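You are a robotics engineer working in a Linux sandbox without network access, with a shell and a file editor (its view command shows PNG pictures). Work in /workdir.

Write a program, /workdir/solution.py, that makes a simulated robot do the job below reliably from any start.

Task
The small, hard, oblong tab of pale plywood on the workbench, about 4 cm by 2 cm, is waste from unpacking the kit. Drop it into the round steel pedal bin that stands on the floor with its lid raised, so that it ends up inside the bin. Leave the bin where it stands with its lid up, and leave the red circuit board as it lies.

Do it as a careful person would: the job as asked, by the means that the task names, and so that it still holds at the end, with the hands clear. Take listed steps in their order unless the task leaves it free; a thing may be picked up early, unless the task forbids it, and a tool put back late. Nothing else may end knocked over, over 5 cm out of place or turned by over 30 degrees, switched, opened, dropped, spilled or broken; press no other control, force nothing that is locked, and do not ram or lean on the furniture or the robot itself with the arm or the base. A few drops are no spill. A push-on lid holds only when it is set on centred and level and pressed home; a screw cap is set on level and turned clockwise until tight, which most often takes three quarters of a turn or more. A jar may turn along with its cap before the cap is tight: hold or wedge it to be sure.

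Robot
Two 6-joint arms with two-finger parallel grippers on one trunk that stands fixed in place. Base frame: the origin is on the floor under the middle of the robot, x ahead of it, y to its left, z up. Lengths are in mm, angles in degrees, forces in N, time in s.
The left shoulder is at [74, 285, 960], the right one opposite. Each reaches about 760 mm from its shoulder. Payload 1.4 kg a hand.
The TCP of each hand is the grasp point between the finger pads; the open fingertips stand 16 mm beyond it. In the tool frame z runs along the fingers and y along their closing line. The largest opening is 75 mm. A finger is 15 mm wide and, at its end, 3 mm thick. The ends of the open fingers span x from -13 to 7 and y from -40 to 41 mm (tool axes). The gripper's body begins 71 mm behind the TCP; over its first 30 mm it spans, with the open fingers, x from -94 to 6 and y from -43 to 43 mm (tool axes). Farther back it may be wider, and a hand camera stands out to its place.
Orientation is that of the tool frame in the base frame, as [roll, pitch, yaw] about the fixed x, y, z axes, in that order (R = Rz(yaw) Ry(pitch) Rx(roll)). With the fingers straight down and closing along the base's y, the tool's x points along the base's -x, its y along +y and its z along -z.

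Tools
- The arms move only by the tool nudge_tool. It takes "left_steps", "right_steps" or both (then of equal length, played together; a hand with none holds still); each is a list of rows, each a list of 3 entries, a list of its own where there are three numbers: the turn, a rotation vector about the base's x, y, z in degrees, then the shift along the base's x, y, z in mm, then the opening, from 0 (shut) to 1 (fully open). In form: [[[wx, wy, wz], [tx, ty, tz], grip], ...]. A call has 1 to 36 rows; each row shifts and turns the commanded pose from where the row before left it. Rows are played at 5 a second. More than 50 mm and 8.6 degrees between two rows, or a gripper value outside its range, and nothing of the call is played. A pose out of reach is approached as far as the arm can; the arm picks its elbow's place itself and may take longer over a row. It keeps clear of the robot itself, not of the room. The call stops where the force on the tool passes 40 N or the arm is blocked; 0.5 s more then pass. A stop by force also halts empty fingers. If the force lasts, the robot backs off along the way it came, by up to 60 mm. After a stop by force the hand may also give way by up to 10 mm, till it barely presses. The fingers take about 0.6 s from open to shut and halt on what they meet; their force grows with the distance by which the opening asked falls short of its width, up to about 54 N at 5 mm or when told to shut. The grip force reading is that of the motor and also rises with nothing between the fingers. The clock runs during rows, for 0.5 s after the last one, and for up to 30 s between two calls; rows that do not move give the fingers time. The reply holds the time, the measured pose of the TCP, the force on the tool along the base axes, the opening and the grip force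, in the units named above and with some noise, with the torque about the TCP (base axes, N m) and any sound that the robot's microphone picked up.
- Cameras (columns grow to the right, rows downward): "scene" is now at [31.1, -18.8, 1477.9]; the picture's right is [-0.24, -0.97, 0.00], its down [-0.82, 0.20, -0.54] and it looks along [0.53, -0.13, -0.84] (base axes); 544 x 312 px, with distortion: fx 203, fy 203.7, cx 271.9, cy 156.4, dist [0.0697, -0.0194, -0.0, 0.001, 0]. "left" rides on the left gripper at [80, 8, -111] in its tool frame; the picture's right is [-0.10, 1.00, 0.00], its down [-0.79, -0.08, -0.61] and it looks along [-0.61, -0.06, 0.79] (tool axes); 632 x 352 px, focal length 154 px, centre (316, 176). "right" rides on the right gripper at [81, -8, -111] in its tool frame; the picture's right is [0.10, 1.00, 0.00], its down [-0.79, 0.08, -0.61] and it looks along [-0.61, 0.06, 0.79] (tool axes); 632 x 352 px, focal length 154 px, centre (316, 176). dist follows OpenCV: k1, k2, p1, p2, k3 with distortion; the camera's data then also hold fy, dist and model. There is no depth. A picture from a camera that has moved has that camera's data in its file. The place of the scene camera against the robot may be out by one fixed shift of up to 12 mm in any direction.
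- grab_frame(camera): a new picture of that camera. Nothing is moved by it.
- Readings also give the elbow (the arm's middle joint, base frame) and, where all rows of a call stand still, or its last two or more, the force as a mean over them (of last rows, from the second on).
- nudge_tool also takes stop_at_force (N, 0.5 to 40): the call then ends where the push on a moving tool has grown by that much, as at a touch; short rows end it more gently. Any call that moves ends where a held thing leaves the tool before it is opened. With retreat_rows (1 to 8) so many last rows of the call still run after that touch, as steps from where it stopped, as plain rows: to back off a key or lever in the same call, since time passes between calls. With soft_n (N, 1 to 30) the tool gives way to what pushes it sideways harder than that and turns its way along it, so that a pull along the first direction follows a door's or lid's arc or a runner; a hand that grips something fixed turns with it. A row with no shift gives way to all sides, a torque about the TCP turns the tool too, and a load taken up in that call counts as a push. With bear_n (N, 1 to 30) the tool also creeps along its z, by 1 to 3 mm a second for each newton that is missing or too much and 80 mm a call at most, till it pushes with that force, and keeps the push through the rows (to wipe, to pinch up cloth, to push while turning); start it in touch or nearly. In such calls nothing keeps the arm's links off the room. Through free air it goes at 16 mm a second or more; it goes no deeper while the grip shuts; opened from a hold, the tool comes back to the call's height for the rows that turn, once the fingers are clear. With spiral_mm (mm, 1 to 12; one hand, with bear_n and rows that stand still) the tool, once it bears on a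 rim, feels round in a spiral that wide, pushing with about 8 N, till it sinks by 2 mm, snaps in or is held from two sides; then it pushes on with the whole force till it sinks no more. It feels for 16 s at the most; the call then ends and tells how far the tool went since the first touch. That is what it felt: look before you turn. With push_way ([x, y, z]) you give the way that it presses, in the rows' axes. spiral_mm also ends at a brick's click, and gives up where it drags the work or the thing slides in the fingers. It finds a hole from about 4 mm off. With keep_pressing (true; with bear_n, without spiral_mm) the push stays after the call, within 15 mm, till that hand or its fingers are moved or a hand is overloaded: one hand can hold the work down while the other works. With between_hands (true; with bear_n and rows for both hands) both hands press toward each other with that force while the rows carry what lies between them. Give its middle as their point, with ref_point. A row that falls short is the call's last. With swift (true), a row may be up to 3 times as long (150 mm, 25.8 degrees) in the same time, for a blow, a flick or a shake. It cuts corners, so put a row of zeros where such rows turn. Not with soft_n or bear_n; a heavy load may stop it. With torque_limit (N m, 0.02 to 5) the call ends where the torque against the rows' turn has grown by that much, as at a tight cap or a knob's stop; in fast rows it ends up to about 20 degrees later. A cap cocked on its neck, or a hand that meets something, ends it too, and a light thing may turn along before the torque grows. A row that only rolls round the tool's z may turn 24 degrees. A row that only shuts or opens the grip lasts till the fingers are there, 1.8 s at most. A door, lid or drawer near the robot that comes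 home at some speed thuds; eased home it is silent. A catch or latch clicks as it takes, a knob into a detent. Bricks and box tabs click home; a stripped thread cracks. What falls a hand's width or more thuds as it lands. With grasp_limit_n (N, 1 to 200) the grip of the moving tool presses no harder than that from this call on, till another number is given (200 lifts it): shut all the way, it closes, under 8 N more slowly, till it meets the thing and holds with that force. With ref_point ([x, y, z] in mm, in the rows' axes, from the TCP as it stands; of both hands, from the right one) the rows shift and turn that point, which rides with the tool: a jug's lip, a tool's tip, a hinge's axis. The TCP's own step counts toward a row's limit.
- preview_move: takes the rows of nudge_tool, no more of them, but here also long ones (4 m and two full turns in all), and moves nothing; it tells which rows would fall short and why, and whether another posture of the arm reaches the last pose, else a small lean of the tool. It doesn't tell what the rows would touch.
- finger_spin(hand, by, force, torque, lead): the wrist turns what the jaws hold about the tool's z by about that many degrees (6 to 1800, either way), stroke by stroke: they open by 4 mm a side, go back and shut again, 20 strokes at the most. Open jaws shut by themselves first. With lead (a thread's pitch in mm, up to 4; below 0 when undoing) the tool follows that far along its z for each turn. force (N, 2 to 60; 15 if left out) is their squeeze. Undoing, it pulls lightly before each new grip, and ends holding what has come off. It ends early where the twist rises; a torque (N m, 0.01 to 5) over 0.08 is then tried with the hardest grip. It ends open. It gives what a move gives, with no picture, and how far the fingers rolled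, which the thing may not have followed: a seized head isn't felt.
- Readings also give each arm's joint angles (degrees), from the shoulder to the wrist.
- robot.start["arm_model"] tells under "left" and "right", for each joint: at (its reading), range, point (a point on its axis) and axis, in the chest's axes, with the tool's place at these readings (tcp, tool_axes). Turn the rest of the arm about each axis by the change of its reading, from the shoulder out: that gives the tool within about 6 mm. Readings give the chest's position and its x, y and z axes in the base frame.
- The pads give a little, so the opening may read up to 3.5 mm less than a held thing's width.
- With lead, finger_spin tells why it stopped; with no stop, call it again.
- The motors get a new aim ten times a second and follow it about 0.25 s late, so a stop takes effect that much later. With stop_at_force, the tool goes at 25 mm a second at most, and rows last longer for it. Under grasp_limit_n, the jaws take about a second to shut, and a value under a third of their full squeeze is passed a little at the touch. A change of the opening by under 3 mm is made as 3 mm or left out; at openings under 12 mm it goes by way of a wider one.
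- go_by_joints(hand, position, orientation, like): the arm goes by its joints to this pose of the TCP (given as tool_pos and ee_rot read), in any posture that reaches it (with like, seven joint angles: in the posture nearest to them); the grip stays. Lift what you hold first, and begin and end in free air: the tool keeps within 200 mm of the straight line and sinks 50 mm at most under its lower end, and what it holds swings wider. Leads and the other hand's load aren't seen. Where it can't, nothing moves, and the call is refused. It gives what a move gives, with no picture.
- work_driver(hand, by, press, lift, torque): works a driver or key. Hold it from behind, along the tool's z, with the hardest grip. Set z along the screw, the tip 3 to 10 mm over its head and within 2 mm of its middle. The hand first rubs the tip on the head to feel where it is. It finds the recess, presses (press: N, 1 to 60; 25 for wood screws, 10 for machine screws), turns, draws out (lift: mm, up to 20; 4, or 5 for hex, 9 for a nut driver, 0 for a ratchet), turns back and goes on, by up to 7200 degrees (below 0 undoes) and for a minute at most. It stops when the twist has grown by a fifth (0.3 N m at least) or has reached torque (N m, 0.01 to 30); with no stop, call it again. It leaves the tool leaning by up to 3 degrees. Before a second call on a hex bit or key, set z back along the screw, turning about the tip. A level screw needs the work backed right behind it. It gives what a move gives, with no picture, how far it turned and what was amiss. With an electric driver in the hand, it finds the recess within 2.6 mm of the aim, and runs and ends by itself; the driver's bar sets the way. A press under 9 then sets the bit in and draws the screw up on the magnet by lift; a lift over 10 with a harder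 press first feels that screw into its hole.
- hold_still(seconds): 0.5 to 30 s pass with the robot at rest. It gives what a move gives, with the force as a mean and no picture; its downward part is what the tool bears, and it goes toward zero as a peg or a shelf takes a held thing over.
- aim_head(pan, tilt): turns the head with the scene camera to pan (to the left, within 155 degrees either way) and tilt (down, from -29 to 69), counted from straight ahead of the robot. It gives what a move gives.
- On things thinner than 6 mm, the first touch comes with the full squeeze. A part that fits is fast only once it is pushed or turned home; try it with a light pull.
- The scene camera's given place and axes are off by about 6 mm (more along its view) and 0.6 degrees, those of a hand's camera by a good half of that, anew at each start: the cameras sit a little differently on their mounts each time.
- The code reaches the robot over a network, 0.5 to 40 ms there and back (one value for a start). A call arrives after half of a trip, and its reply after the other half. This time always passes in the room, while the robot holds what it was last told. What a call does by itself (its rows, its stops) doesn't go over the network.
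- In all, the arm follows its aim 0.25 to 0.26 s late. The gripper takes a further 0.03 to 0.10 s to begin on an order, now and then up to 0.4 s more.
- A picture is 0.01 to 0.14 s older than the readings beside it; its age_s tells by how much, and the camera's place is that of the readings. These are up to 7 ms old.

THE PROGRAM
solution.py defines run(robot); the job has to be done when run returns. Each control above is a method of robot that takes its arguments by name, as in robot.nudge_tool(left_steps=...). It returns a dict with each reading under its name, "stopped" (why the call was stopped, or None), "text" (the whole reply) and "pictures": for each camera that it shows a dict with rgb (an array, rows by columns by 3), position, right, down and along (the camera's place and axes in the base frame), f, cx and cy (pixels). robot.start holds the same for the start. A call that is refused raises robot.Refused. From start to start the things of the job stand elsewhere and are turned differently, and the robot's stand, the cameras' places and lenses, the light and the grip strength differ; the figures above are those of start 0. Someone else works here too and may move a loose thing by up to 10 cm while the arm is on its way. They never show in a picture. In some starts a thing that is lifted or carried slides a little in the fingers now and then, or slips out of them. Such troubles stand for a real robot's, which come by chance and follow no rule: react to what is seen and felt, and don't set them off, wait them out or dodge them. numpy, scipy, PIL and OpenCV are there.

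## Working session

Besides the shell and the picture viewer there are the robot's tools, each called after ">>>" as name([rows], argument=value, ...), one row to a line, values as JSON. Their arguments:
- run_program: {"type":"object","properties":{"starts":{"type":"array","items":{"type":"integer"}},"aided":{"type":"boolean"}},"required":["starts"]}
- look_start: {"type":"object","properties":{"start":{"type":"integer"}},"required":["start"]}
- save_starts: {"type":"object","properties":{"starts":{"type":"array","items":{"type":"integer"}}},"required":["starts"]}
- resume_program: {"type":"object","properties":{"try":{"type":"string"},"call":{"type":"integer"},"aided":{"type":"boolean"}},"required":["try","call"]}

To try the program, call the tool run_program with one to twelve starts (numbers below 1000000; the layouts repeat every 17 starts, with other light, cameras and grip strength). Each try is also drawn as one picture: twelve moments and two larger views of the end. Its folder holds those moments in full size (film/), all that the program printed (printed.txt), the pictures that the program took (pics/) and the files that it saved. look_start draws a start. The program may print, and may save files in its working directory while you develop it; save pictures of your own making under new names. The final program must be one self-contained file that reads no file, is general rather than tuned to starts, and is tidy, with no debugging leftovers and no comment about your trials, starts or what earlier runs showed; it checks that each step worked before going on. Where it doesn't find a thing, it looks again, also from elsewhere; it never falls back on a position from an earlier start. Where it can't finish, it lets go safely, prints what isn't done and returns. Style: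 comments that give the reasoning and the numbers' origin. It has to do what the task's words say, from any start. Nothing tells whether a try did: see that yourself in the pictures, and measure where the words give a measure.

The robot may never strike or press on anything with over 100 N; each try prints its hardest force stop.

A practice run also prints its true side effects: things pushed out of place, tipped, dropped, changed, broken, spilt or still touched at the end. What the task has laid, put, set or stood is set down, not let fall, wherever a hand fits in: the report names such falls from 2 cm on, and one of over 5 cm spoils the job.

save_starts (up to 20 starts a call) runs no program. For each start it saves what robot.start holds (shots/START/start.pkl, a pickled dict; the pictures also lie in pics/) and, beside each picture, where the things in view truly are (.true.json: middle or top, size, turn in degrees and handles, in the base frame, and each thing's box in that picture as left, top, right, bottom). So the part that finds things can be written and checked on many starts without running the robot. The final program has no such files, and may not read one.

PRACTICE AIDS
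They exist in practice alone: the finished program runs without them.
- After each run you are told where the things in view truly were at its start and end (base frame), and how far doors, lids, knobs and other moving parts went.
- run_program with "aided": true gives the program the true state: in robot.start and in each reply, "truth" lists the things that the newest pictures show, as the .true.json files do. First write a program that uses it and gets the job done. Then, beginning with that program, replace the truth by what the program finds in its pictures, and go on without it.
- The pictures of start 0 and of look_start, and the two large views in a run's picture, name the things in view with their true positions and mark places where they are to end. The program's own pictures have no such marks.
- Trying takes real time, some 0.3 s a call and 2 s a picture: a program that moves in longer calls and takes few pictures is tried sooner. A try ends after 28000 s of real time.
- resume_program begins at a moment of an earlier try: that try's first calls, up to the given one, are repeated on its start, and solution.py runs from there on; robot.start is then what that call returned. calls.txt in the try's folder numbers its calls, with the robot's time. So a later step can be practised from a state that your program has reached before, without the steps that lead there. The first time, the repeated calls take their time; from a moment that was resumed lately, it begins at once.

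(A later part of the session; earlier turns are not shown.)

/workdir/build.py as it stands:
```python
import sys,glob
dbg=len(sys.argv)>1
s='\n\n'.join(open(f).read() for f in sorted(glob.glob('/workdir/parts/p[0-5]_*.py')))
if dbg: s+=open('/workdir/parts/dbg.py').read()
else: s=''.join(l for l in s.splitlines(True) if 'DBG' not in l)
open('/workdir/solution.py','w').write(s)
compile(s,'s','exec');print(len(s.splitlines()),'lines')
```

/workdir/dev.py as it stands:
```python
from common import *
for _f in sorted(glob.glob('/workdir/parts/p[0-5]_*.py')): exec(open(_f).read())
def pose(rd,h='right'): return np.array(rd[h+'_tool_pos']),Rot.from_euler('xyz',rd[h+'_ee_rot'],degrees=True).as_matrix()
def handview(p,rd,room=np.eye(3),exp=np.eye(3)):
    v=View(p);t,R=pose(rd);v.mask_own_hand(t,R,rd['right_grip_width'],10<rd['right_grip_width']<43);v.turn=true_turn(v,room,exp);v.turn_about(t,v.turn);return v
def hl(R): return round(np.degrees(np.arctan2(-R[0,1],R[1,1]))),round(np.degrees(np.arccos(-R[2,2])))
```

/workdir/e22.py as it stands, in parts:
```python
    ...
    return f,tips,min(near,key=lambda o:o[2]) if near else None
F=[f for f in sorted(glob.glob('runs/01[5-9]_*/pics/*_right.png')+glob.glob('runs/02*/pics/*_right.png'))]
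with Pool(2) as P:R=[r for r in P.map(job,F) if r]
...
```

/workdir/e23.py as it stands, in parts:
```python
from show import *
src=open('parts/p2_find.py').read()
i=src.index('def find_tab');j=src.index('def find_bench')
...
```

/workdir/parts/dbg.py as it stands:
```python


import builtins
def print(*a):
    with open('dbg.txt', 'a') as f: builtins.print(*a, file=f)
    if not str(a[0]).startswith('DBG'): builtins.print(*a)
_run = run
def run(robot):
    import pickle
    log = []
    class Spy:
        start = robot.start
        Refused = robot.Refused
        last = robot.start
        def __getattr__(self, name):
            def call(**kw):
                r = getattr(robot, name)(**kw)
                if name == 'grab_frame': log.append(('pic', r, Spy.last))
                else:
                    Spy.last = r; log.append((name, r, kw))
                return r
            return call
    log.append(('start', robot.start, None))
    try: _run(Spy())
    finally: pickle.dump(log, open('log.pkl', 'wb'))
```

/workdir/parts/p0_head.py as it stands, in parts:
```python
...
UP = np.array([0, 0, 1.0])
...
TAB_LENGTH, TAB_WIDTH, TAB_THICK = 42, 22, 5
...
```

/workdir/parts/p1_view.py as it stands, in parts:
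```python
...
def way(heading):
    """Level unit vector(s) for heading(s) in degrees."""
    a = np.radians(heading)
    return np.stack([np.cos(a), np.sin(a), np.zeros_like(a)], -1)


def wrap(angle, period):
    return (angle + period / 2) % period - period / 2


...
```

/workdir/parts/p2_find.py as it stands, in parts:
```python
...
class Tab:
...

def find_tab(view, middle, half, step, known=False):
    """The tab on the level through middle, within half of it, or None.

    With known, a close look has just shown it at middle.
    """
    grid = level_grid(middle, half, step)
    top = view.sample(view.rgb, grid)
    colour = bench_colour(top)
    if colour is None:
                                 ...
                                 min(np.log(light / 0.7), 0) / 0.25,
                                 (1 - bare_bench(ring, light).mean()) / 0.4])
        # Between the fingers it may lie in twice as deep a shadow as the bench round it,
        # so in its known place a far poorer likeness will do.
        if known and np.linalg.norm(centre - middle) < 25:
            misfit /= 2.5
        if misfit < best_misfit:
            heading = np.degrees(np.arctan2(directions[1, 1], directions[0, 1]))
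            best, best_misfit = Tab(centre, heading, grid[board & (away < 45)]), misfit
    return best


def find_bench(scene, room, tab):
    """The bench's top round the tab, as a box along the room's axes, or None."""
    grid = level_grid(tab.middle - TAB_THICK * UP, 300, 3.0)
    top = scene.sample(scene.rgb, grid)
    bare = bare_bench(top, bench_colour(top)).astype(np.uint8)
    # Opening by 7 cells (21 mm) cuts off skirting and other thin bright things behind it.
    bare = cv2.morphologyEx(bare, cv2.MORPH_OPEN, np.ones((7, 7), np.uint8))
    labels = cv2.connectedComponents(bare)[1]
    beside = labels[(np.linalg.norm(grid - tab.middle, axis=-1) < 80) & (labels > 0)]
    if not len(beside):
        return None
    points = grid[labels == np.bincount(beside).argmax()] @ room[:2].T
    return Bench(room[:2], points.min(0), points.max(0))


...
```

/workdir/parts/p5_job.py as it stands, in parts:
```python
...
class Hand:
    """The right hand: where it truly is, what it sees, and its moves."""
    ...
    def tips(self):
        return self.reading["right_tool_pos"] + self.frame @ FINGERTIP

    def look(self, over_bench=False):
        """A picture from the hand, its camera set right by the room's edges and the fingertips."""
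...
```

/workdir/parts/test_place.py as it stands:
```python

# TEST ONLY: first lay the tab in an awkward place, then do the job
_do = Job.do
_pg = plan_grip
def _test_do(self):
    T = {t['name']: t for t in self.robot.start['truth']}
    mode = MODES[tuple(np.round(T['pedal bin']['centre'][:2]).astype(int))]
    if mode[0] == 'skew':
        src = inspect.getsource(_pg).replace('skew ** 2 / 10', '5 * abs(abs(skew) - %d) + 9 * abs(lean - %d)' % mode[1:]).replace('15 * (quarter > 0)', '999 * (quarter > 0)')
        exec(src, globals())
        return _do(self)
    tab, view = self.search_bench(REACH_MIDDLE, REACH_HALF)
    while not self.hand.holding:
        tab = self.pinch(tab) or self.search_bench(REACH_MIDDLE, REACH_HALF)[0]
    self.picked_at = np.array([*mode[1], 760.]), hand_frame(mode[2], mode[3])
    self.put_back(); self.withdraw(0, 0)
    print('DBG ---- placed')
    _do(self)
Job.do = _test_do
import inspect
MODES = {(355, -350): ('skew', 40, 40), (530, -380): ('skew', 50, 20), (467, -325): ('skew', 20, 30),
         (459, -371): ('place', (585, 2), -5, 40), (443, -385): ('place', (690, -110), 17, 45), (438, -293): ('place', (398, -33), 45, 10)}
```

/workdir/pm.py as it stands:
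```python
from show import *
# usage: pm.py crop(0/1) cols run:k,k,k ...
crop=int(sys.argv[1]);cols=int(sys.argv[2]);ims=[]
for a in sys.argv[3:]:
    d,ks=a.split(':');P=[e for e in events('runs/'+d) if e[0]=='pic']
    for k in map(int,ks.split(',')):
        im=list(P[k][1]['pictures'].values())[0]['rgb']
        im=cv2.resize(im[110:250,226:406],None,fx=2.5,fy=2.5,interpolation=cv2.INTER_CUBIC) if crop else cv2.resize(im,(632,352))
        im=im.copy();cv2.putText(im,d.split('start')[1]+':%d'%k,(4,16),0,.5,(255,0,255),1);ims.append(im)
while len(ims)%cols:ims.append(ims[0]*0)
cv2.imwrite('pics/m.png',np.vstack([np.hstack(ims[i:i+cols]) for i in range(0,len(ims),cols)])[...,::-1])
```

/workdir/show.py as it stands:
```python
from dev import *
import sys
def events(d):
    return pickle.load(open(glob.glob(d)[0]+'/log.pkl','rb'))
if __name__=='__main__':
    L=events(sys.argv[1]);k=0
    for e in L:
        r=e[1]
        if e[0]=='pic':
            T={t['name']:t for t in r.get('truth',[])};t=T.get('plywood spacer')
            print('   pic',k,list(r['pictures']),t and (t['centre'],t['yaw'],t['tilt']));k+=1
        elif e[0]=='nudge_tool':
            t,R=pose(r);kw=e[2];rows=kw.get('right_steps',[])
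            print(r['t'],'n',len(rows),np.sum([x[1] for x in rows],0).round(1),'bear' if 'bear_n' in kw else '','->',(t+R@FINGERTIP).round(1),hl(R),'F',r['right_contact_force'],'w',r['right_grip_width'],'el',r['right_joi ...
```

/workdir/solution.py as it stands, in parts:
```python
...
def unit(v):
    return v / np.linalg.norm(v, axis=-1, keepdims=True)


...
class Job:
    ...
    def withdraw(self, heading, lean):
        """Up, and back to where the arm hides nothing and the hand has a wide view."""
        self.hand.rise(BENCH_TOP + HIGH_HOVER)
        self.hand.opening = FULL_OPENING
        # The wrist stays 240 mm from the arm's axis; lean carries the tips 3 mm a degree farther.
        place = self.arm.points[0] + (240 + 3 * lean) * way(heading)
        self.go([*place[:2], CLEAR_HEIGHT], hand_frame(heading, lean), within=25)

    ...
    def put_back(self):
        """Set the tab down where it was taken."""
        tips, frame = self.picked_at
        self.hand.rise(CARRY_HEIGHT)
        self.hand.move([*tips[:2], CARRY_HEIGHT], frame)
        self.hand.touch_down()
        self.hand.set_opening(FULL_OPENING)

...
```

>>> run_program(starts=[400,401,402,403,404,405,406,407,408,409,410,411], aided=true)

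```text
start 400: the program ran to its end; ended at 46 s after 34 calls; force stops 0; side effects: none; picture: runs/025_start400/film.png
truly, at the start (base frame, mm): plywood spacer middle [522.0, -15.0, 762.0], turned 107.0 degrees; pedal bin middle [442.0, -216.0, 172.0], turned -139.0 degrees; heater board middle [606.0, 152.0, 761.0], turned -114.0 degrees
truly, at the end (base frame, mm): plywood spacer middle [449.0, -212.0, 26.0], turned 41.0 degrees; pedal bin middle [442.0, -216.0, 172.0], turned -139.0 degrees; heater board middle [606.0, 152.0, 761.0], turned -114.0 degrees
truly, parts that move: pedal bin lid turns from 0 (shut) to 94 (open) degrees: 94 at the start, 94 to 94 on the way, 94 at the end; hot plate dial turns from 0 (shut) to 240 (open) degrees: 0 at the start, 0 to 0 on the way, 0 at the end; hot plate switch slides from 0 (shut) to 12 (open) mm: 0 at the start, 0 to 0 on the way, 0 at the end; pedal turns from 0 (shut) to 6 (open) degrees: -0 at the start, -0 to -0 on the way, -0 at the end
Done: the tab lies in the bin.

start 401: the program ran to its end; ended at 53 s after 36 calls; force stops 0; side effects: none; picture: runs/025_start401/film.png
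truly, at the start (base frame, mm): plywood spacer middle [399.0, -27.0, 762.0], turned 110.0 degrees; pedal bin middle [428.0, -360.0, 172.0], turned -83.0 degrees; heater board middle [434.0, 239.0, 761.0], turned -151.0 degrees; brass wool tip cleaner middle [685.0, 405.0, 781.0], turned -90.0 degrees; solder wick reel middle [683.0, 294.0, 764.0], turned -80.0 degrees; iron rest middle [740.0, 485.0, 793.0], turned -90.0 degrees; flux jar lid middle [700.0, 180.0, 792.0], turned -90.0 degrees; flux jar middle [700.0, 180.0, 777.0], turned -90.0 degrees
truly, at the end (base frame, mm): plywood spacer middle [441.0, -361.0, 26.0], turned -10.0 degrees; pedal bin middle [428.0, -360.0, 172.0], turned -83.0 degrees; heater board middle [434.0, 239.0, 761.0], turned -151.0 degrees; brass wool tip cleaner middle [685.0, 405.0, 781.0], turned -90.0 degrees; solder wick reel middle [683.0, 294.0, 764.0], turned -80.0 degrees; iron rest middle [740.0, 485.0, 793.0], turned -90.0 degrees; flux jar lid middle [700.0, 180.0, 792.0], turned -90.0 degrees; flux jar middle [700.0, 180.0, 777.0], turned -90.0 degrees
truly, parts that move: pedal bin lid turns from 0 (shut) to 94 (open) degrees: 94 at the start, 94 to 94 on the way, 94 at the end; hot plate switch slides from 0 (shut) to 12 (open) mm: 0 at the start, 0 to 0 on the way, 0 at the end; hot plate dial turns from 0 (shut) to 240 (open) degrees: 0 at the start, 0 to 0 on the way, 0 at the end; pedal turns from 0 (shut) to 6 (open) degrees: -0 at the start, -0 to -0 on the way, -0 at the end
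Done: the tab lies in the bin.

start 402: the program ran to its end; ended at 41 s after 30 calls; force stops 0; side effects: none; picture: runs/025_start402/film.png
truly, at the start (base frame, mm): plywood spacer middle [508.0, -30.0, 762.0], turned -54.0 degrees; pedal bin middle [386.0, -285.0, 172.0], turned -113.0 degrees; heater board middle [504.0, 268.0, 761.0], turned -61.0 degrees; brass wool tip cleaner middle [685.0, 355.0, 781.0], turned -90.0 degrees; solder wick reel middle [683.0, 244.0, 764.0], turned -80.0 degrees; iron rest middle [740.0, 435.0, 793.0], turned -90.0 degrees; flux jar lid middle [700.0, 130.0, 792.0], turned -90.0 degrees; solder reel middle [771.0, 509.0, 774.0], turned -168.0 degrees
truly, at the end (base frame, mm): plywood spacer middle [394.0, -288.0, 26.0], turned -88.0 degrees; pedal bin middle [386.0, -285.0, 172.0], turned -113.0 degrees; heater board middle [504.0, 268.0, 761.0], turned -61.0 degrees; brass wool tip cleaner middle [685.0, 355.0, 781.0], turned -90.0 degrees; solder wick reel middle [683.0, 244.0, 764.0], turned -80.0 degrees; iron rest middle [740.0, 435.0, 793.0], turned -90.0 degrees; flux jar lid middle [700.0, 130.0, 792.0], turned -90.0 degrees; solder reel middle [771.0, 509.0, 774.0], turned -168.0 degrees
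truly, parts that move: pedal bin lid turns from 0 (shut) to 94 (open) degrees: 94 at the start, 94 to 94 on the way, 94 at the end; hot plate dial turns from 0 (shut) to 240 (open) degrees: 0 at the start, 0 to 0 on the way, 0 at the end; hot plate switch slides from 0 (shut) to 12 (open) mm: 0 at the start, 0 to 0 on the way, 0 at the end; pedal turns from 0 (shut) to 6 (open) degrees: -0 at the start, -0 to -0 on the way, -0 at the end
Done: the tab lies in the bin.

start 403: the program ran to its end; ended at 53 s after 39 calls; force stops 0; side effects: none; picture: runs/025_start403/film.png
truly, at the start (base frame, mm): plywood spacer middle [556.0, -45.0, 762.0], turned -41.0 degrees; pedal bin middle [397.0, -164.0, 172.0], turned -174.0 degrees; heater board middle [578.0, 123.0, 761.0], turned -113.0 degrees
truly, at the end (base frame, mm): plywood spacer middle [376.0, -163.0, 26.0], turned -69.0 degrees; pedal bin middle [397.0, -164.0, 172.0], turned -174.0 degrees; heater board middle [578.0, 123.0, 761.0], turned -113.0 degrees
truly, parts that move: pedal bin lid turns from 0 (shut) to 94 (open) degrees: 94 at the start, 94 to 94 on the way, 94 at the end; hot plate dial turns from 0 (shut) to 240 (open) degrees: 0 at the start, 0 to 0 on the way, 0 at the end; hot plate switch slides from 0 (shut) to 12 (open) mm: 0 at the start, 0 to 0 on the way, 0 at the end; pedal turns from 0 (shut) to 6 (open) degrees: -0 at the start, -0 to -0 on the way, -0 at the end
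Done: the tab lies in the bin.

start 404: the program ran to its end; ended at 48 s after 32 calls; force stops 0; side effects: none; picture: runs/025_start404/film.png
truly, at the start (base frame, mm): plywood spacer middle [459.0, -71.0, 762.0], turned 167.0 degrees; pedal bin middle [530.0, -380.0, 172.0], turned -175.0 degrees; heater board middle [611.0, 47.0, 761.0], turned 6.0 degrees; brass wool tip cleaner middle [735.0, 355.0, 781.0], turned -90.0 degrees; solder wick reel middle [733.0, 244.0, 764.0], turned -80.0 degrees; iron rest middle [790.0, 435.0, 793.0], turned -90.0 degrees
truly, at the end (base frame, mm): plywood spacer middle [539.0, -383.0, 26.0], turned 169.0 degrees; pedal bin middle [530.0, -380.0, 172.0], turned -175.0 degrees; heater board middle [611.0, 47.0, 761.0], turned 6.0 degrees; brass wool tip cleaner middle [735.0, 355.0, 781.0], turned -90.0 degrees; solder wick reel middle [733.0, 244.0, 764.0], turned -80.0 degrees; iron rest middle [790.0, 435.0, 793.0], turned -90.0 degrees
truly, parts that move: pedal bin lid turns from 0 (shut) to 94 (open) degrees: 94 at the start, 94 to 94 on the way, 94 at the end; hot plate dial turns from 0 (shut) to 240 (open) degrees: 0 at the start, 0 to 0 on the way, 0 at the end; hot plate switch slides from 0 (shut) to 12 (open) mm: 0 at the start, 0 to 0 on the way, 0 at the end; pedal turns from 0 (shut) to 6 (open) degrees: -0 at the start, -0 to -0 on the way, -0 at the end
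Done: the tab lies in the bin.

start 405: the program ran to its end; ended at 57 s after 39 calls; force stops 0; side effects: none; picture: runs/025_start405/film.png
truly, at the start (base frame, mm): plywood spacer middle [495.0, -45.0, 762.0], turned -87.0 degrees; pedal bin middle [451.0, -387.0, 172.0], turned 25.0 degrees; heater board middle [553.0, 241.0, 761.0], turned -165.0 degrees; brass wool tip cleaner middle [685.0, 405.0, 781.0], turned -90.0 degrees; solder wick reel middle [683.0, 294.0, 764.0], turned -80.0 degrees; iron rest middle [740.0, 485.0, 793.0], turned -90.0 degrees; flux jar lid middle [700.0, 180.0, 792.0], turned -90.0 degrees; flux jar middle [700.0, 180.0, 777.0], turned -90.0 degrees
truly, at the end (base frame, mm): plywood spacer middle [459.0, -386.0, 26.0], turned -101.0 degrees; pedal bin middle [451.0, -387.0, 172.0], turned 25.0 degrees; heater board middle [553.0, 241.0, 761.0], turned -165.0 degrees; brass wool tip cleaner middle [685.0, 405.0, 781.0], turned -90.0 degrees; solder wick reel middle [683.0, 294.0, 764.0], turned -80.0 degrees; iron rest middle [740.0, 485.0, 793.0], turned -90.0 degrees; flux jar lid middle [700.0, 180.0, 792.0], turned -90.0 degrees; flux jar middle [700.0, 180.0, 777.0], turned -90.0 degrees; hot plate switch middle [676.0, 110.0, 812.0], slid to 0.0 (shut 0.0, open 12.0)
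truly, parts that move: hot plate switch slides from 0 (shut) to 12 (open) mm: 0 at the start, 0 to 0 on the way, 0 at the end; pedal bin lid turns from 0 (shut) to 94 (open) degrees: 94 at the start, 94 to 94 on the way, 94 at the end; hot plate dial turns from 0 (shut) to 240 (open) degrees: 0 at the start, 0 to 0 on the way, 0 at the end; pedal turns from 0 (shut) to 6 (open) degrees: -0 at the start, -0 to -0 on the way, -0 at the end
Done: the tab lies in the bin.

start 406: the program ran to its end; ended at 46 s after 32 calls; force stops 0; side effects: none; picture: runs/025_start406/film.png
truly, at the start (base frame, mm): plywood spacer middle [407.0, -72.0, 762.0], turned 148.0 degrees; pedal bin middle [475.0, -296.0, 172.0], turned -17.0 degrees; heater board middle [455.0, 144.0, 761.0], turned 9.0 degrees; brass wool tip cleaner middle [685.0, 355.0, 781.0], turned -90.0 degrees; solder wick reel middle [683.0, 244.0, 764.0], turned -80.0 degrees
truly, at the end (base frame, mm): plywood spacer middle [477.0, -294.0, 26.0], turned -180.0 degrees; pedal bin middle [475.0, -296.0, 172.0], turned -17.0 degrees; heater board middle [455.0, 144.0, 761.0], turned 9.0 degrees; brass wool tip cleaner middle [685.0, 355.0, 781.0], turned -90.0 degrees; solder wick reel middle [683.0, 244.0, 764.0], turned -80.0 degrees
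truly, parts that move: hot plate dial turns from 0 (shut) to 240 (open) degrees: 0 at the start, 0 to 0 on the way, 0 at the end; pedal bin lid turns from 0 (shut) to 94 (open) degrees: 94 at the start, 94 to 94 on the way, 94 at the end; hot plate switch slides from 0 (shut) to 12 (open) mm: 0 at the start, 0 to 0 on the way, 0 at the end; pedal turns from 0 (shut) to 6 (open) degrees: -0 at the start, -0 to -0 on the way, -0 at the end
Done: the tab lies in the bin.

start 407: the program ran to its end; ended at 57 s after 38 calls; force stops 0; side effects: none; picture: runs/025_start407/film.png
truly, at the start (base frame, mm): plywood spacer middle [571.0, -101.0, 762.0], turned 95.0 degrees; pedal bin middle [469.0, -407.0, 172.0], turned -141.0 degrees; heater board middle [531.0, 35.0, 761.0], turned 153.0 degrees
truly, at the end (base frame, mm): plywood spacer middle [467.0, -404.0, 26.0], turned -14.0 degrees; pedal bin middle [469.0, -407.0, 172.0], turned -141.0 degrees; heater board middle [531.0, 35.0, 761.0], turned 153.0 degrees
truly, parts that move: pedal bin lid turns from 0 (shut) to 94 (open) degrees: 94 at the start, 94 to 94 on the way, 94 at the end; hot plate dial turns from 0 (shut) to 240 (open) degrees: 0 at the start, 0 to 0 on the way, 0 at the end; hot plate switch slides from 0 (shut) to 12 (open) mm: 0 at the start, 0 to 0 on the way, 0 at the end; pedal turns from 0 (shut) to 6 (open) degrees: -0 at the start, -0 to -0 on the way, -0 at the end
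Done: the tab lies in the bin.

start 408: the program ran to its end; ended at 50 s after 31 calls; force stops 0; side effects: none; picture: runs/025_start408/film.png
truly, at the start (base frame, mm): plywood spacer middle [514.0, -68.0, 762.0], turned -85.0 degrees; pedal bin middle [435.0, -324.0, 172.0], turned -13.0 degrees; heater board middle [483.0, 113.0, 761.0], turned -171.0 degrees
truly, at the end (base frame, mm): plywood spacer middle [443.0, -324.0, 26.0], turned 176.0 degrees; pedal bin middle [435.0, -324.0, 172.0], turned -13.0 degrees; heater board middle [483.0, 113.0, 761.0], turned -171.0 degrees; brass wool tip cleaner middle [685.0, 355.0, 781.0], turned -90.0 degrees; solder wick reel middle [683.0, 244.0, 764.0], turned -80.0 degrees
truly, parts that move: pedal bin lid turns from 0 (shut) to 94 (open) degrees: 94 at the start, 94 to 94 on the way, 94 at the end; hot plate dial turns from 0 (shut) to 240 (open) degrees: 0 at the start, 0 to 0 on the way, 0 at the end; hot plate switch slides from 0 (shut) to 12 (open) mm: 0 at the start, 0 to 0 on the way, 0 at the end; pedal turns from 0 (shut) to 6 (open) degrees: -0 at the start, -0 to -0 on the way, -0 at the end
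Done: the tab lies in the bin.

start 409: the program ran to its end; ended at 108 s after 81 calls; force stops 0; side effects: none; picture: runs/025_start409/film.png
truly, at the start (base frame, mm): plywood spacer middle [571.0, -53.0, 762.0], turned 82.0 degrees; pedal bin middle [475.0, -389.0, 172.0], turned -140.0 degrees; heater board middle [511.0, 86.0, 761.0], turned -43.0 degrees; brass wool tip cleaner middle [735.0, 405.0, 781.0], turned -90.0 degrees; solder wick reel middle [733.0, 294.0, 764.0], turned -80.0 degrees; iron rest middle [790.0, 485.0, 793.0], turned -90.0 degrees; flux jar lid middle [750.0, 180.0, 792.0], turned -90.0 degrees; flux jar middle [750.0, 180.0, 777.0], turned -90.0 degrees
truly, at the end (base frame, mm): plywood spacer middle [499.0, -396.0, 26.0], turned -13.0 degrees; pedal bin middle [475.0, -389.0, 172.0], turned -140.0 degrees; heater board middle [511.0, 86.0, 761.0], turned -43.0 degrees; brass wool tip cleaner middle [735.0, 405.0, 781.0], turned -90.0 degrees; solder wick reel middle [733.0, 294.0, 764.0], turned -80.0 degrees; iron rest middle [790.0, 485.0, 793.0], turned -90.0 degrees; flux jar lid middle [750.0, 180.0, 792.0], turned -90.0 degrees; flux jar middle [750.0, 180.0, 777.0], turned -90.0 degrees
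truly, parts that move: pedal bin lid turns from 0 (shut) to 94 (open) degrees: 94 at the start, 94 to 94 on the way, 94 at the end; hot plate dial turns from 0 (shut) to 240 (open) degrees: 0 at the start, 0 to 0 on the way, 0 at the end; hot plate switch slides from 0 (shut) to 12 (open) mm: 0 at the start, 0 to 0 on the way, 0 at the end; pedal turns from 0 (shut) to 6 (open) degrees: -0 at the start, -0 to -0 on the way, -0 at the end
Done: the tab lies in the bin.

start 410: the program ran to its end; ended at 45 s after 33 calls; force stops 0; side effects: none; picture: runs/025_start410/film.png
truly, at the start (base frame, mm): plywood spacer middle [440.0, 39.0, 762.0], turned -11.0 degrees; pedal bin middle [470.0, -221.0, 172.0], turned -138.0 degrees; heater board middle [562.0, 209.0, 761.0], turned 126.0 degrees; brass wool tip cleaner middle [685.0, 405.0, 781.0], turned -90.0 degrees; solder wick reel middle [683.0, 294.0, 764.0], turned -80.0 degrees
truly, at the end (base frame, mm): plywood spacer middle [473.0, -221.0, 26.0], turned -4.0 degrees; pedal bin middle [470.0, -221.0, 172.0], turned -138.0 degrees; heater board middle [562.0, 209.0, 761.0], turned 126.0 degrees; brass wool tip cleaner middle [685.0, 405.0, 781.0], turned -90.0 degrees; solder wick reel middle [683.0, 294.0, 764.0], turned -80.0 degrees
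truly, parts that move: hot plate dial turns from 0 (shut) to 240 (open) degrees: 0 at the start, 0 to 0 on the way, 0 at the end; pedal bin lid turns from 0 (shut) to 94 (open) degrees: 94 at the start, 94 to 94 on the way, 94 at the end; hot plate switch slides from 0 (shut) to 12 (open) mm: 0 at the start, 0 to 0 on the way, 0 at the end; pedal turns from 0 (shut) to 6 (open) degrees: -0 at the start, -0 to -0 on the way, -0 at the end
Done: the tab lies in the bin.

start 411: the program ran to its end; ended at 50 s after 37 calls; force stops 0; side effects: none; picture: runs/025_start411/film.png
truly, at the start (base frame, mm): plywood spacer middle [508.0, -98.0, 762.0], turned 152.0 degrees; pedal bin middle [459.0, -371.0, 172.0], turned 97.0 degrees; heater board middle [584.0, 79.0, 761.0], turned 173.0 degrees; brass wool tip cleaner middle [735.0, 355.0, 781.0], turned -90.0 degrees; solder wick reel middle [733.0, 244.0, 764.0], turned -80.0 degrees; iron rest middle [790.0, 435.0, 793.0], turned -90.0 degrees
truly, at the end (base frame, mm): plywood spacer middle [462.0, -365.0, 26.0], turned 126.0 degrees; pedal bin middle [459.0, -371.0, 172.0], turned 97.0 degrees; heater board middle [584.0, 79.0, 761.0], turned 173.0 degrees; brass wool tip cleaner middle [735.0, 355.0, 781.0], turned -90.0 degrees; solder wick reel middle [733.0, 244.0, 764.0], turned -80.0 degrees; iron rest middle [790.0, 435.0, 793.0], turned -90.0 degrees
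truly, parts that move: pedal bin lid turns from 0 (shut) to 94 (open) degrees: 94 at the start, 94 to 94 on the way, 94 at the end; hot plate dial turns from 0 (shut) to 240 (open) degrees: 0 at the start, 0 to 0 on the way, 0 at the end; hot plate switch slides from 0 (shut) to 12 (open) mm: 0 at the start, 0 to 0 on the way, 0 at the end; pedal turns from 0 (shut) to 6 (open) degrees: -0 at the start, -0 to -0 on the way, -0 at the end
Done: the tab lies in the bin.
```

```bash
cd /workdir && for d in runs/025_*; do echo "== $d: $(grep -c spot $d/dbg.txt) spots, $(grep -c 'None' $d/dbg.txt) none; $(grep -E 'bin \[|shut|yellow|stopped' $d/dbg.txt | cut -c5- | tr '\n' '|')"; done
```

```text
== runs/025_start400: 4 spots, 0 none; bin [ 447. -212.  345.] 312.0 201 59|shut 40.6 heading 18 lean 20 span 42|yellow 0.30|
== runs/025_start401: 5 spots, 0 none; bin [ 433. -360.  345.] 6.0 188 44|shut 20.4 heading 110 lean 10 span 22|yellow 0.28|
== runs/025_start402: 3 spots, 0 none; bin [ 384. -288.  345.] 336.0 179 33|shut 40.6 heading 35 lean 20 span 42|yellow 0.30|
== runs/025_start403: 5 spots, 0 none; bin [ 396. -166.  345.] 279.0 162 91|shut 40.5 heading 54 lean 20 span 42|yellow 0.24|
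== runs/025_start404: 3 spots, 0 none; bin [ 534. -385.  345.] 273.0 131 68|shut 20.5 heading -12 lean 5 span 22|yellow 0.31|
== runs/025_start405: 6 spots, 0 none; bin [ 455. -391.  345.] 105.0 94 29|shut 40.7 heading 10 lean 30 span 42|yellow 0.33|
== runs/025_start406: 3 spots, 0 none; bin [ 474. -295.  345.] 69.0 111 49|shut 20.3 heading -32 lean 5 span 22|yellow 0.30|
== runs/025_start407: 5 spots, 0 none; bin [ 467. -402.  345.] 309.0 215 53|shut 20.5 heading 89 lean 5 span 22|yellow 0.29|
== runs/025_start408: 3 spots, 0 none; bin [ 440. -323.  345.] 81.0 134 26|shut 20.4 heading 94 lean 20 span 22|yellow 0.30|
== runs/025_start409: 12 spots, 0 none; bin [ 481. -393.  345.] 312.0 153 36|shut 0.0 heading -16 lean 45 span 42|shut 20.4 heading 20 lean 45 span 25|yellow 0.36|
== runs/025_start410: 4 spots, 0 none; bin [ 466. -220.  345.] 312.0 199 54|shut 20.6 heading -13 lean 20 span 22|yellow 0.29|
== runs/025_start411: 5 spots, 0 none; bin [ 460. -367.  345.] 183.0 67 1|shut 20.4 heading -7 lean 30 span 22|yellow 0.33|
```

```bash
cd /workdir && cat runs/025_start409/dbg.txt; python3 show.py runs/025_start409 | sed -n 7,62p | cut -c1-150; python3 pm.py 1 3 025_start409:5,6,7,8,9,10,11,12,13
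```

```text
DBG search [578. -50. 765.]
DBG bin [ 481. -393.  345.] 312.0 153 36
DBG spot [569. -59. 862.] [576. -46.] 80 0
DBG spot [575. -48. 786.] [675. -64.] 74 0
DBG spot [666. -68. 852.] [683. -67.] 76 0
DBG spot [680. -68. 781.] [696. -65.] 73 0
DBG spot [685. -66. 769.] [663. -65.] 70 0
DBG   miss [-22.2  -2.7] -7 drift [  5.2   2.3 -12.6]
DBG spot [665. -61. 769.] [658. -62.] 71 0
DBG   miss [-7.3 -2.2] 1 drift [  7.8   4.  -24.2]
DBG spot [654. -64. 769.] [659. -63.] 63 0
DBG   miss [4.9 1.9] -7 drift [  5.2   2.8 -22.9]
DBG shut 0.0 heading -16 lean 45 span 42
DBG spot [647. -67. 850.] [693. -50.] 57 0
DBG spot [684. -58. 850.] [697. -49.] 56 0
DBG spot [694. -50. 784.] [707. -42.] 53 0
DBG spot [699. -47. 769.] [677. -59.] 50 0
DBG   miss [-24.6  -3.5] -6 drift [  5.7   2.8 -15. ]
DBG spot [677. -59. 768.] [675. -60.] 50 0
DBG   miss [-3.1 -0.8] 0 drift [  8.3   3.5 -18. ]
DBG shut 20.4 heading 20 lean 45 span 25
DBG mouth [ 481. -391.  345.] 20.4
DBG release [ 486. -395.  392.] thud
DBG yellow 0.36
Done: the tab lies in the bin.
7.7 n 3 [ 0.3  0.2 11.5]  -> [ 475.9 -393.1  852.1] (-13, 12) F [7.1, -1.0, -1.6] w 75.0 el 81.2  
11.2 n 15 [ 85.9 338.3  -2.4]  -> [569.6 -58.8 862.2] (-11, 33) F [0.3, -0.7, -0.2] w 75.0 el 47.8  
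   pic 4 ['right'] ([571.0, -53.0, 762.0], 82.0, 0)
13.2 n 7 [  4.9  11.  -80. ]  -> [576.1 -47.7 786.2] (-10, 33) F [-5.1, -3.2, 2.7] w 70.0 el 56.6  
   pic 5 ['right'] ([670.0, -72.0, 762.0], 78.0, 0)
14.8 n 5 [ 0.  0. 64.]  -> [572.1 -50.3 829.7] (-10, 32) F [1.8, 2.3, -2.2] w 70.0 el 49.0  
16.0 n 3 [ 3.5  2.4 20.4]  -> [575.7 -47.3 849.5] (-10, 33) F [-8.2, -5.0, -2.4] w 70.0 el 47.1  
17.5 n 5 [ 85.2 -21.2  -0.8]  -> [665.1 -63.2 868.5] (-6, 49) F [-6.3, -3.1, -0.2] w 75.0 el 44.3  
18.6 n 3 [  0.2  -5.  -18. ]  -> [666.7 -67.9 852.8] (-7, 48) F [-7.6, -2.9, -0.5] w 75.0 el 43.4  
   pic 6 ['right'] ([670.0, -72.0, 762.0], 78.0, 0)
20.4 n 6 [ 14.   -0.1 -70.4]  -> [681.  -68.3 781.7] (-5, 48) F [0.2, -0.4, 0.4] w 71.0 el 40.9  
   pic 7 ['right'] ([670.0, -72.0, 762.0], 78.0, 0)
23.0 n 10 [0 0 0] bear -> [684.6 -67.5 769.5] (-5, 49) F [-11.6, -4.9, 5.8] w 70.9 el 40.9  
24.5 n 5 [0 0 0] bear -> [686.2 -66.  769.1] (-5, 49) F [-10.6, -4.6, 7.0] w 70.8 el 41.0  
   pic 8 ['right'] ([670.0, -72.0, 762.0], 78.0, 0)
25.7 n 3 [ 0.  0. 22.]  -> [686.4 -66.  771.1] (-5, 49) F [5.6, 2.5, 0.8] w 71.0 el 40.8  
26.9 n 3 [-0.2  0.  20. ]  -> [680.2 -68.9 772.4] (-5, 47) F [-1.1, -0.1, -2.4] w 71.0 el 40.7  
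28.0 n 3 [ 5.6  2.7 18.5]  -> [681.4 -68.1 784.1] (-5, 48) F [0.6, -1.1, -2.0] w 71.0 el 39.9  
29.1 n 3 [-22.8   1.7   6.9]  -> [661.9 -69.9 797.7] (-10, 49) F [8.0, 3.4, -1.2] w 71.0 el 50.7  
30.2 n 3 [-3.1  2.7 -6.5]  -> [658.4 -65.2 793.8] (-10, 49) F [-4.7, -2.1, -0.7] w 71.0 el 51.6  
32.8 n 10 [0 0 0] bear -> [663.3 -61.6 780.8] (-10, 50) F [4.4, 2.1, 1.6] w 71.0 el 52.4  
34.3 n 5 [0 0 0] bear -> [664.1 -61.6 769.7] (-10, 50) F [-5.6, -3.7, 4.0] w 70.9 el 52.8  
35.8 n 5 [0 0 0] bear -> [665.8 -61.2 769.4] (-10, 51) F [-6.2, -3.0, 5.8] w 70.8 el 52.9  
   pic 9 ['right'] ([670.0, -72.0, 762.0], 78.0, 0)
37.0 n 3 [ 0.   0.  21.8]  -> [665.8 -61.1 771. ] (-10, 51) F [0.4, 0.0, -0.2] w 71.0 el 52.8  
38.1 n 3 [ 0.  -0.1 20.2]  -> [657.3 -65.7 773.7] (-11, 49) F [4.9, 2.1, -2.1] w 71.0 el 52.7  
39.3 n 3 [ 8.   4.2 17.2]  -> [665.4 -61.7 792.3] (-11, 50) F [-1.1, -1.0, -1.6] w 71.0 el 51.5  
40.4 n 3 [-14.1  -4.5  -0.7]  -> [654.5 -65.2 796.1] (-11, 48) F [7.2, 3.7, -1.7] w 71.0 el 53.6  
41.5 n 3 [-3.7 -1.  -4.8]  -> [648.9 -66.7 791.8] (-11, 47) F [0.8, 0.2, -1.4] w 71.0 el 53.9  
44.1 n 10 [0 0 0] bear -> [652.7 -64.6 778. ] (-11, 48) F [-0.4, -0.9, 1.9] w 71.0 el 54.7  
45.6 n 5 [0 0 0] bear -> [653.9 -64.  769.7] (-11, 48) F [-2.4, -1.2, 3.3] w 70.9 el 55.1  
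47.1 n 5 [0 0 0] bear -> [653.9 -64.3 768.9] (-11, 48) F [-8.3, -2.9, 7.1] w 70.8 el 55.1  
   pic 10 ['right'] ([670.0, -72.0, 762.0], 78.0, 0)
48.9 n 4 [0 0 0]  -> [657.6 -66.4 769.1] (-11, 49) F [-4.3, -2.3, 5.9] w 0.0 el 55.1  
51.1 n 4 [0 0 0]  -> [658.4 -67.6 770.8] (-12, 49) F [-1.2, -0.5, -0.1] w 70.8 el 55.2  
52.7 n 5 [ 0.   0.  79.5]  -> [646.8 -69.  812. ] (-11, 46) F [-4.6, -2.3, -1.7] w 70.8 el 51.8  
53.9 n 3 [10.9  1.2 37.8]  -> [659.2 -65.1 847.8] (-11, 49) F [-0.2, 0.1, -3.0] w 70.8 el 47.8  
57.2 n 14 [ -7.5 -10.2   2.7]  -> [650.9 -64.8 871.1] (51, 47) F [-8.5, -1.6, -1.4] w 74.8 el 46.1  
58.3 n 3 [ -2.5  -2.9 -20.8]  -> [647.9 -66.9 850.6] (51, 46) F [0.5, 0.2, 1.1] w 74.8 el 49.1  
   pic 11 ['right'] ([685.0, -65.0, 762.0], 58.0, 0)
60.4 n 7 [32.  15.3 -0.5]  -> [684.8 -58.2 850. ] (26, 47) F [1.5, 0.6, 0.7] w 74.8 el 36.6  
   pic 12 ['right'] ([685.0, -65.0, 762.0], 58.0, 0)
62.2 n 6 [  9.8   8.1 -67.8]  -> [694.1 -50.1 783.9] (25, 47) F [-6.8, -3.0, 1.7] w 53.8 el 32.2  
   pic 13 ['right'] ([685.0, -65.0, 762.0], 58.0, 0)
64.8 n 10 [0 0 0] bear -> [697.2 -48.2 768.7] (25, 48) F [-11.9, -5.0, 5.8] w 53.8 el 32.8  
66.3 n 5 [0 0 0] bear -> [699.8 -47.3 768.9] (25, 48) F [-1.6, -1.1, 6.6] w 53.8 el 31.9  
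   pic 14 ['right'] ([685.0, -65.0, 762.0], 58.0, 0)
67.5 n 3 [ 0.  0. 22.]  -> [699.5 -47.4 770.9] (25, 48) F [12.8, 4.2, -1.4] w 53.8 el 32.4  
68.6 n 3 [ 0.3  0.1 20. ]  -> [691.1 -50.1 772.3] (25, 46) F [-4.3, -1.8, -1.4] w 53.8 el 31.9  
69.8 n 3 [ 8.2  2.6 18.3]  -> [701.6 -47.2 799.6] (25, 49) F [10.0, 2.7, -2.2] w 53.8 el 28.3  
71.0 n 3 [-29.2 -13.8  -8.4]  -> [676.  -59.7 793.7] (19, 48) F [3.2, 1.2, 0.8] w 53.8 el 52.7  
72.1 n 3 [-3.5 -2.2 -2.7]  -> [666.4 -64.2 780.7] (19, 45) F [2.0, 0.9, -1.1] w 53.8 el 54.4  
73.2 n 3 [ 5.6  2.  10. ]  -> [669.6 -62.2 786.7] (19, 46) F [6.2, 2.7, -1.1] w 53.8 el 53.7  
75.8 n 10 [0 0 0] bear -> [676.5 -60.  779.1] (19, 48) F [0.3, 0.0, 0.9] w 53.8 el 54.6  
77.3 n 5 [0 0 0] bear -> [677.1 -59.4 769.6] (19, 48) F [-4.9, -2.9, 3.3] w 53.8 el 54.8  
78.8 n 5 [0 0 0] bear -> [678.  -58.7 768.8] (19, 49) F [-8.8, -4.6, 6.7] w 53.8 el 54.8  
```

View /workdir/pics/m.png

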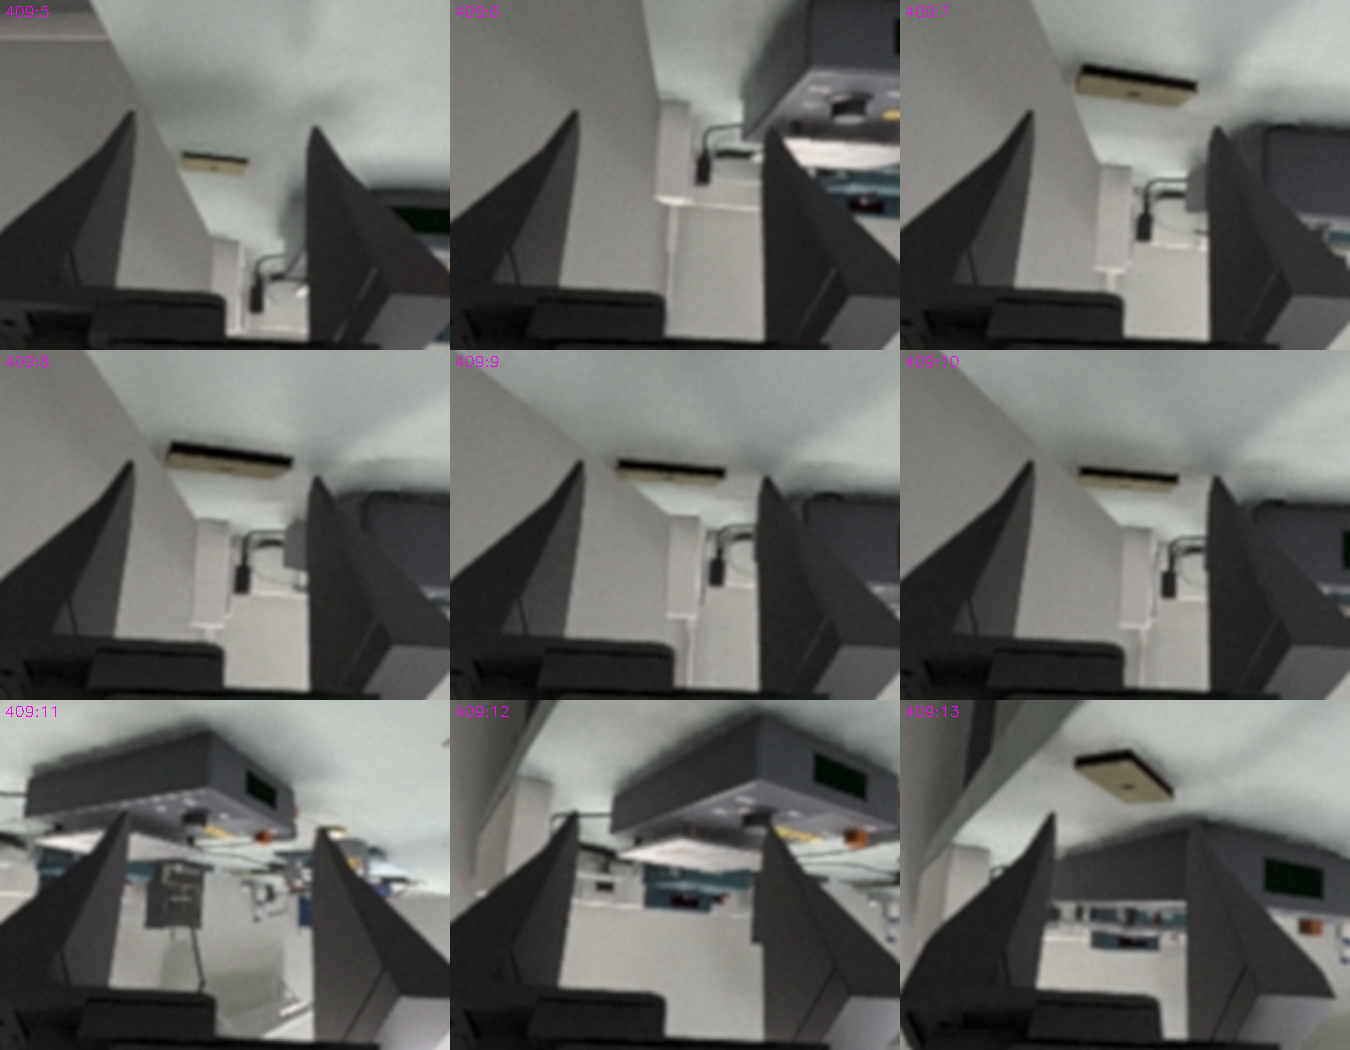

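```bash
cd /workdir && cat > e24.py <<'EOF'
from show import *
from multiprocessing import Pool
import io,contextlib
src=open('parts/p2_find.py').read()
i=src.index('def find_tab');j=src.index('def find_bench')
exec(src[i:j].replace('            best, best_misfit = Tab(','            global LAST;LAST=(spread,scale,weight,grid)\n            best, best_misfit = Tab('))
def job(d):
    try:L=events(d)
    except Exception:return []
    class Stub:
        start=L[0][1]
        def grab_frame(self,camera):return self.cur
    rb=Stub();h=Hand(rb);out=[];bear=False;k=-1
    for e in L[1:]:
        if e[0]=='nudge_tool':
            h.reading=e[1];kw=e[2];bear='bear_n' in kw
            if 'right_steps' in kw:h.opening=kw['right_steps'][-1][2]*75
        if e[0]!='pic':continue
        k+=1
        if 'right' not in e[1]['pictures']:continue
        rb.cur=e[1];T={t['name']:t for t in e[1].get('truth',[])};tt=T.get('plywood spacer')
        over=tt is not None and tt['centre'][2]>700 and h.opening>0 and np.linalg.norm(h.tips[:2]-tt['centre'][:2])<120 and h.tips[2]<880
        v=h.look(over_bench=over)
        if not(over and bear):continue
        t=find_tab(v,h.tips+5*UP,140,1.,True)
        if t is None:continue
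        spread,scale,w,g=LAST
        ray=(t.middle-v.origin)[:2];rng=np.linalg.norm(ray);ray/=rng;perp=np.array([-ray[1],ray[0]])
        c=way(t.heading)[:2]@perp;c2=way(tt['yaw'])[:2]@perp
        ex=lambda c:np.sqrt((TAB_LENGTH**2*c*c+TAB_WIDTH**2*(1-c*c))/12)
        m=np.sqrt(perp@spread@perp)
        hd,ln=hl(h.frame)
        out.append((d[5:],k,ln,round(abs(c2),2),round(m/ex(c),3),round(m/ex(c2),3),round(scale,2),round(rng),round(v.origin[2]-t.middle[2]),round((t.middle-h.tips)@way(hd),1),round(wrap(t.heading-tt['yaw'],180),1),round(h.tips[2])))
    return out
with Pool(2) as P:R=sum(P.map(job,sorted(glob.glob('runs/01[6-9]_*')+glob.glob('runs/02*'))),[])
print('run k lean cos ratio ratio(true yaw) scale range height miss yawerr z')
for lo,hi in((0,14),(14,24),(24,34)):
  for ends in(0,1):
    A=np.array([r[4:7] for r in R if lo<=r[2]<hi and (r[3]>.7)==ends])
    if len(A):print(lo,hi,'ends' if ends else 'side',len(A),A.mean(0).round(3),A.std(0).round(3))
for r in sorted(R,key=lambda r:r[2]):
    if r[2]>=30:print(*r)
EOF
python3 e24.py
```

```text
run k lean cos ratio ratio(true yaw) scale range height miss yawerr z
0 14 side 14 [1.004 1.002 1.006] [0.028 0.029 0.04 ]
14 24 side 12 [1.011 1.012 1.018] [0.031 0.031 0.025]
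14 24 ends 10 [0.982 0.981 1.001] [0.01  0.009 0.014]
24 34 side 3 [1.028 1.011 1.057] [0.039 0.028 0.045]
24 34 ends 4 [1.019 1.014 1.055] [0.031 0.025 0.021]
016_start29 7 30 1.0 0.976 0.976 1.03 126 66 -3.1 -0.7 759
017_start201 8 30 1.0 1.029 1.029 1.07 125 71 -2.5 0.4 764
019_start5 8 30 0.41 1.004 0.99 1.0 124 68 -4.2 1.2 761
025_start405 9 30 0.98 1.01 1.009 1.04 125 66 -4.1 -0.4 764
025_start411 8 31 0.24 1.082 1.051 1.11 125 65 -5.0 3.3 760
017_start209 10 35 0.15 0.945 0.921 0.99 133 55 -2.0 6.2 762
017_start210 9 35 0.07 1.031 1.028 1.04 141 53 5.3 1.0 753
017_start209 8 38 0.13 0.921 0.902 0.99 122 48 -15.5 5.1 762
019_start4 6 40 0.61 1.058 1.02 1.07 130 45 -8.9 -3.2 773
019_start4 7 41 0.64 1.057 1.025 1.07 136 42 -4.1 -2.7 773
020_start3 10 41 0.99 0.951 0.949 1.07 137 40 -3.8 1.7 761
017_start205 9 46 0.05 0.956 0.956 1.0 142 30 -2.1 0.0 763
020_start6 10 46 0.03 1.049 1.048 1.04 145 26 0.2 -2.3 750
025_start409 8 46 0.98 0.932 0.908 0.98 121 30 -22.3 -8.0 769
025_start409 10 46 0.99 0.955 0.913 1.11 149 27 4.7 -14.0 769
025_start409 14 46 0.47 0.965 0.884 0.96 119 27 -24.9 -7.4 769
025_start409 15 46 0.57 1.013 0.926 1.01 141 28 -2.9 -7.5 768
017_start205 7 47 0.07 0.93 0.93 0.97 127 29 -17.2 -0.1 764
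025_start409 9 48 1.0 0.915 0.903 1.08 136 22 -8.5 -6.9 769
```

```bash
cd /workdir && python3 - <<'EOF'
def sub(f,a,b,n=1):
    s=open(f).read();assert s.count(a)==n,(f,a,s.count(a));open(f,'w').write(s.replace(a,b))
f='parts/p2_find.py'
sub(f,'''def find_tab(view, middle''','''def ranged_by_size(view, centre, spread, directions):
    """The tab's middle, its distance corrected by how broad it looks across the line of sight."""
    sight = centre - view.origin
    across = unit(np.cross(UP, sight))[:2]
    expected = np.linalg.norm(across @ directions * [TAB_WIDTH, TAB_LENGTH])
    farther = np.clip(expected / np.sqrt(12 * across @ spread @ across) - 1, -0.1, 0.1)
    # The breadth is good to 3 % and the level to 1.5 mm, so the two count alike for a
    # camera 50 mm over the bench, and the breadth the more as the view grazes more.
    return centre + farther / (1 + (sight[2] / 50) ** 2) * sight * [1, 1, 0]


def find_tab(view, middle''')
sub(f,'''            best, best_misfit = Tab(centre, heading''','''            centre = ranged_by_size(view, centre, spread, directions)
            best, best_misfit = Tab(centre, heading''')
s=open('parts/test_place.py').read()
s=s[:s.index('MODES = {')]+'''MODES = {(475, -389): ('place', (664, -68), 0, 42), (397, -164): ('place', (650, -20), 35, 40), (469, -407): ('place', (668, -95), 0, 45)}
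'''
s=s.replace("self.put_back(); self.withdraw(0, 0)","self.put_back(); self.withdraw(0, 0); self.tried = []")
open('parts/test_place.py','w').write(s)
EOF
python3 build.py dbg && cat parts/test_place.py >> solution.py
```

```text
1015 lines
```

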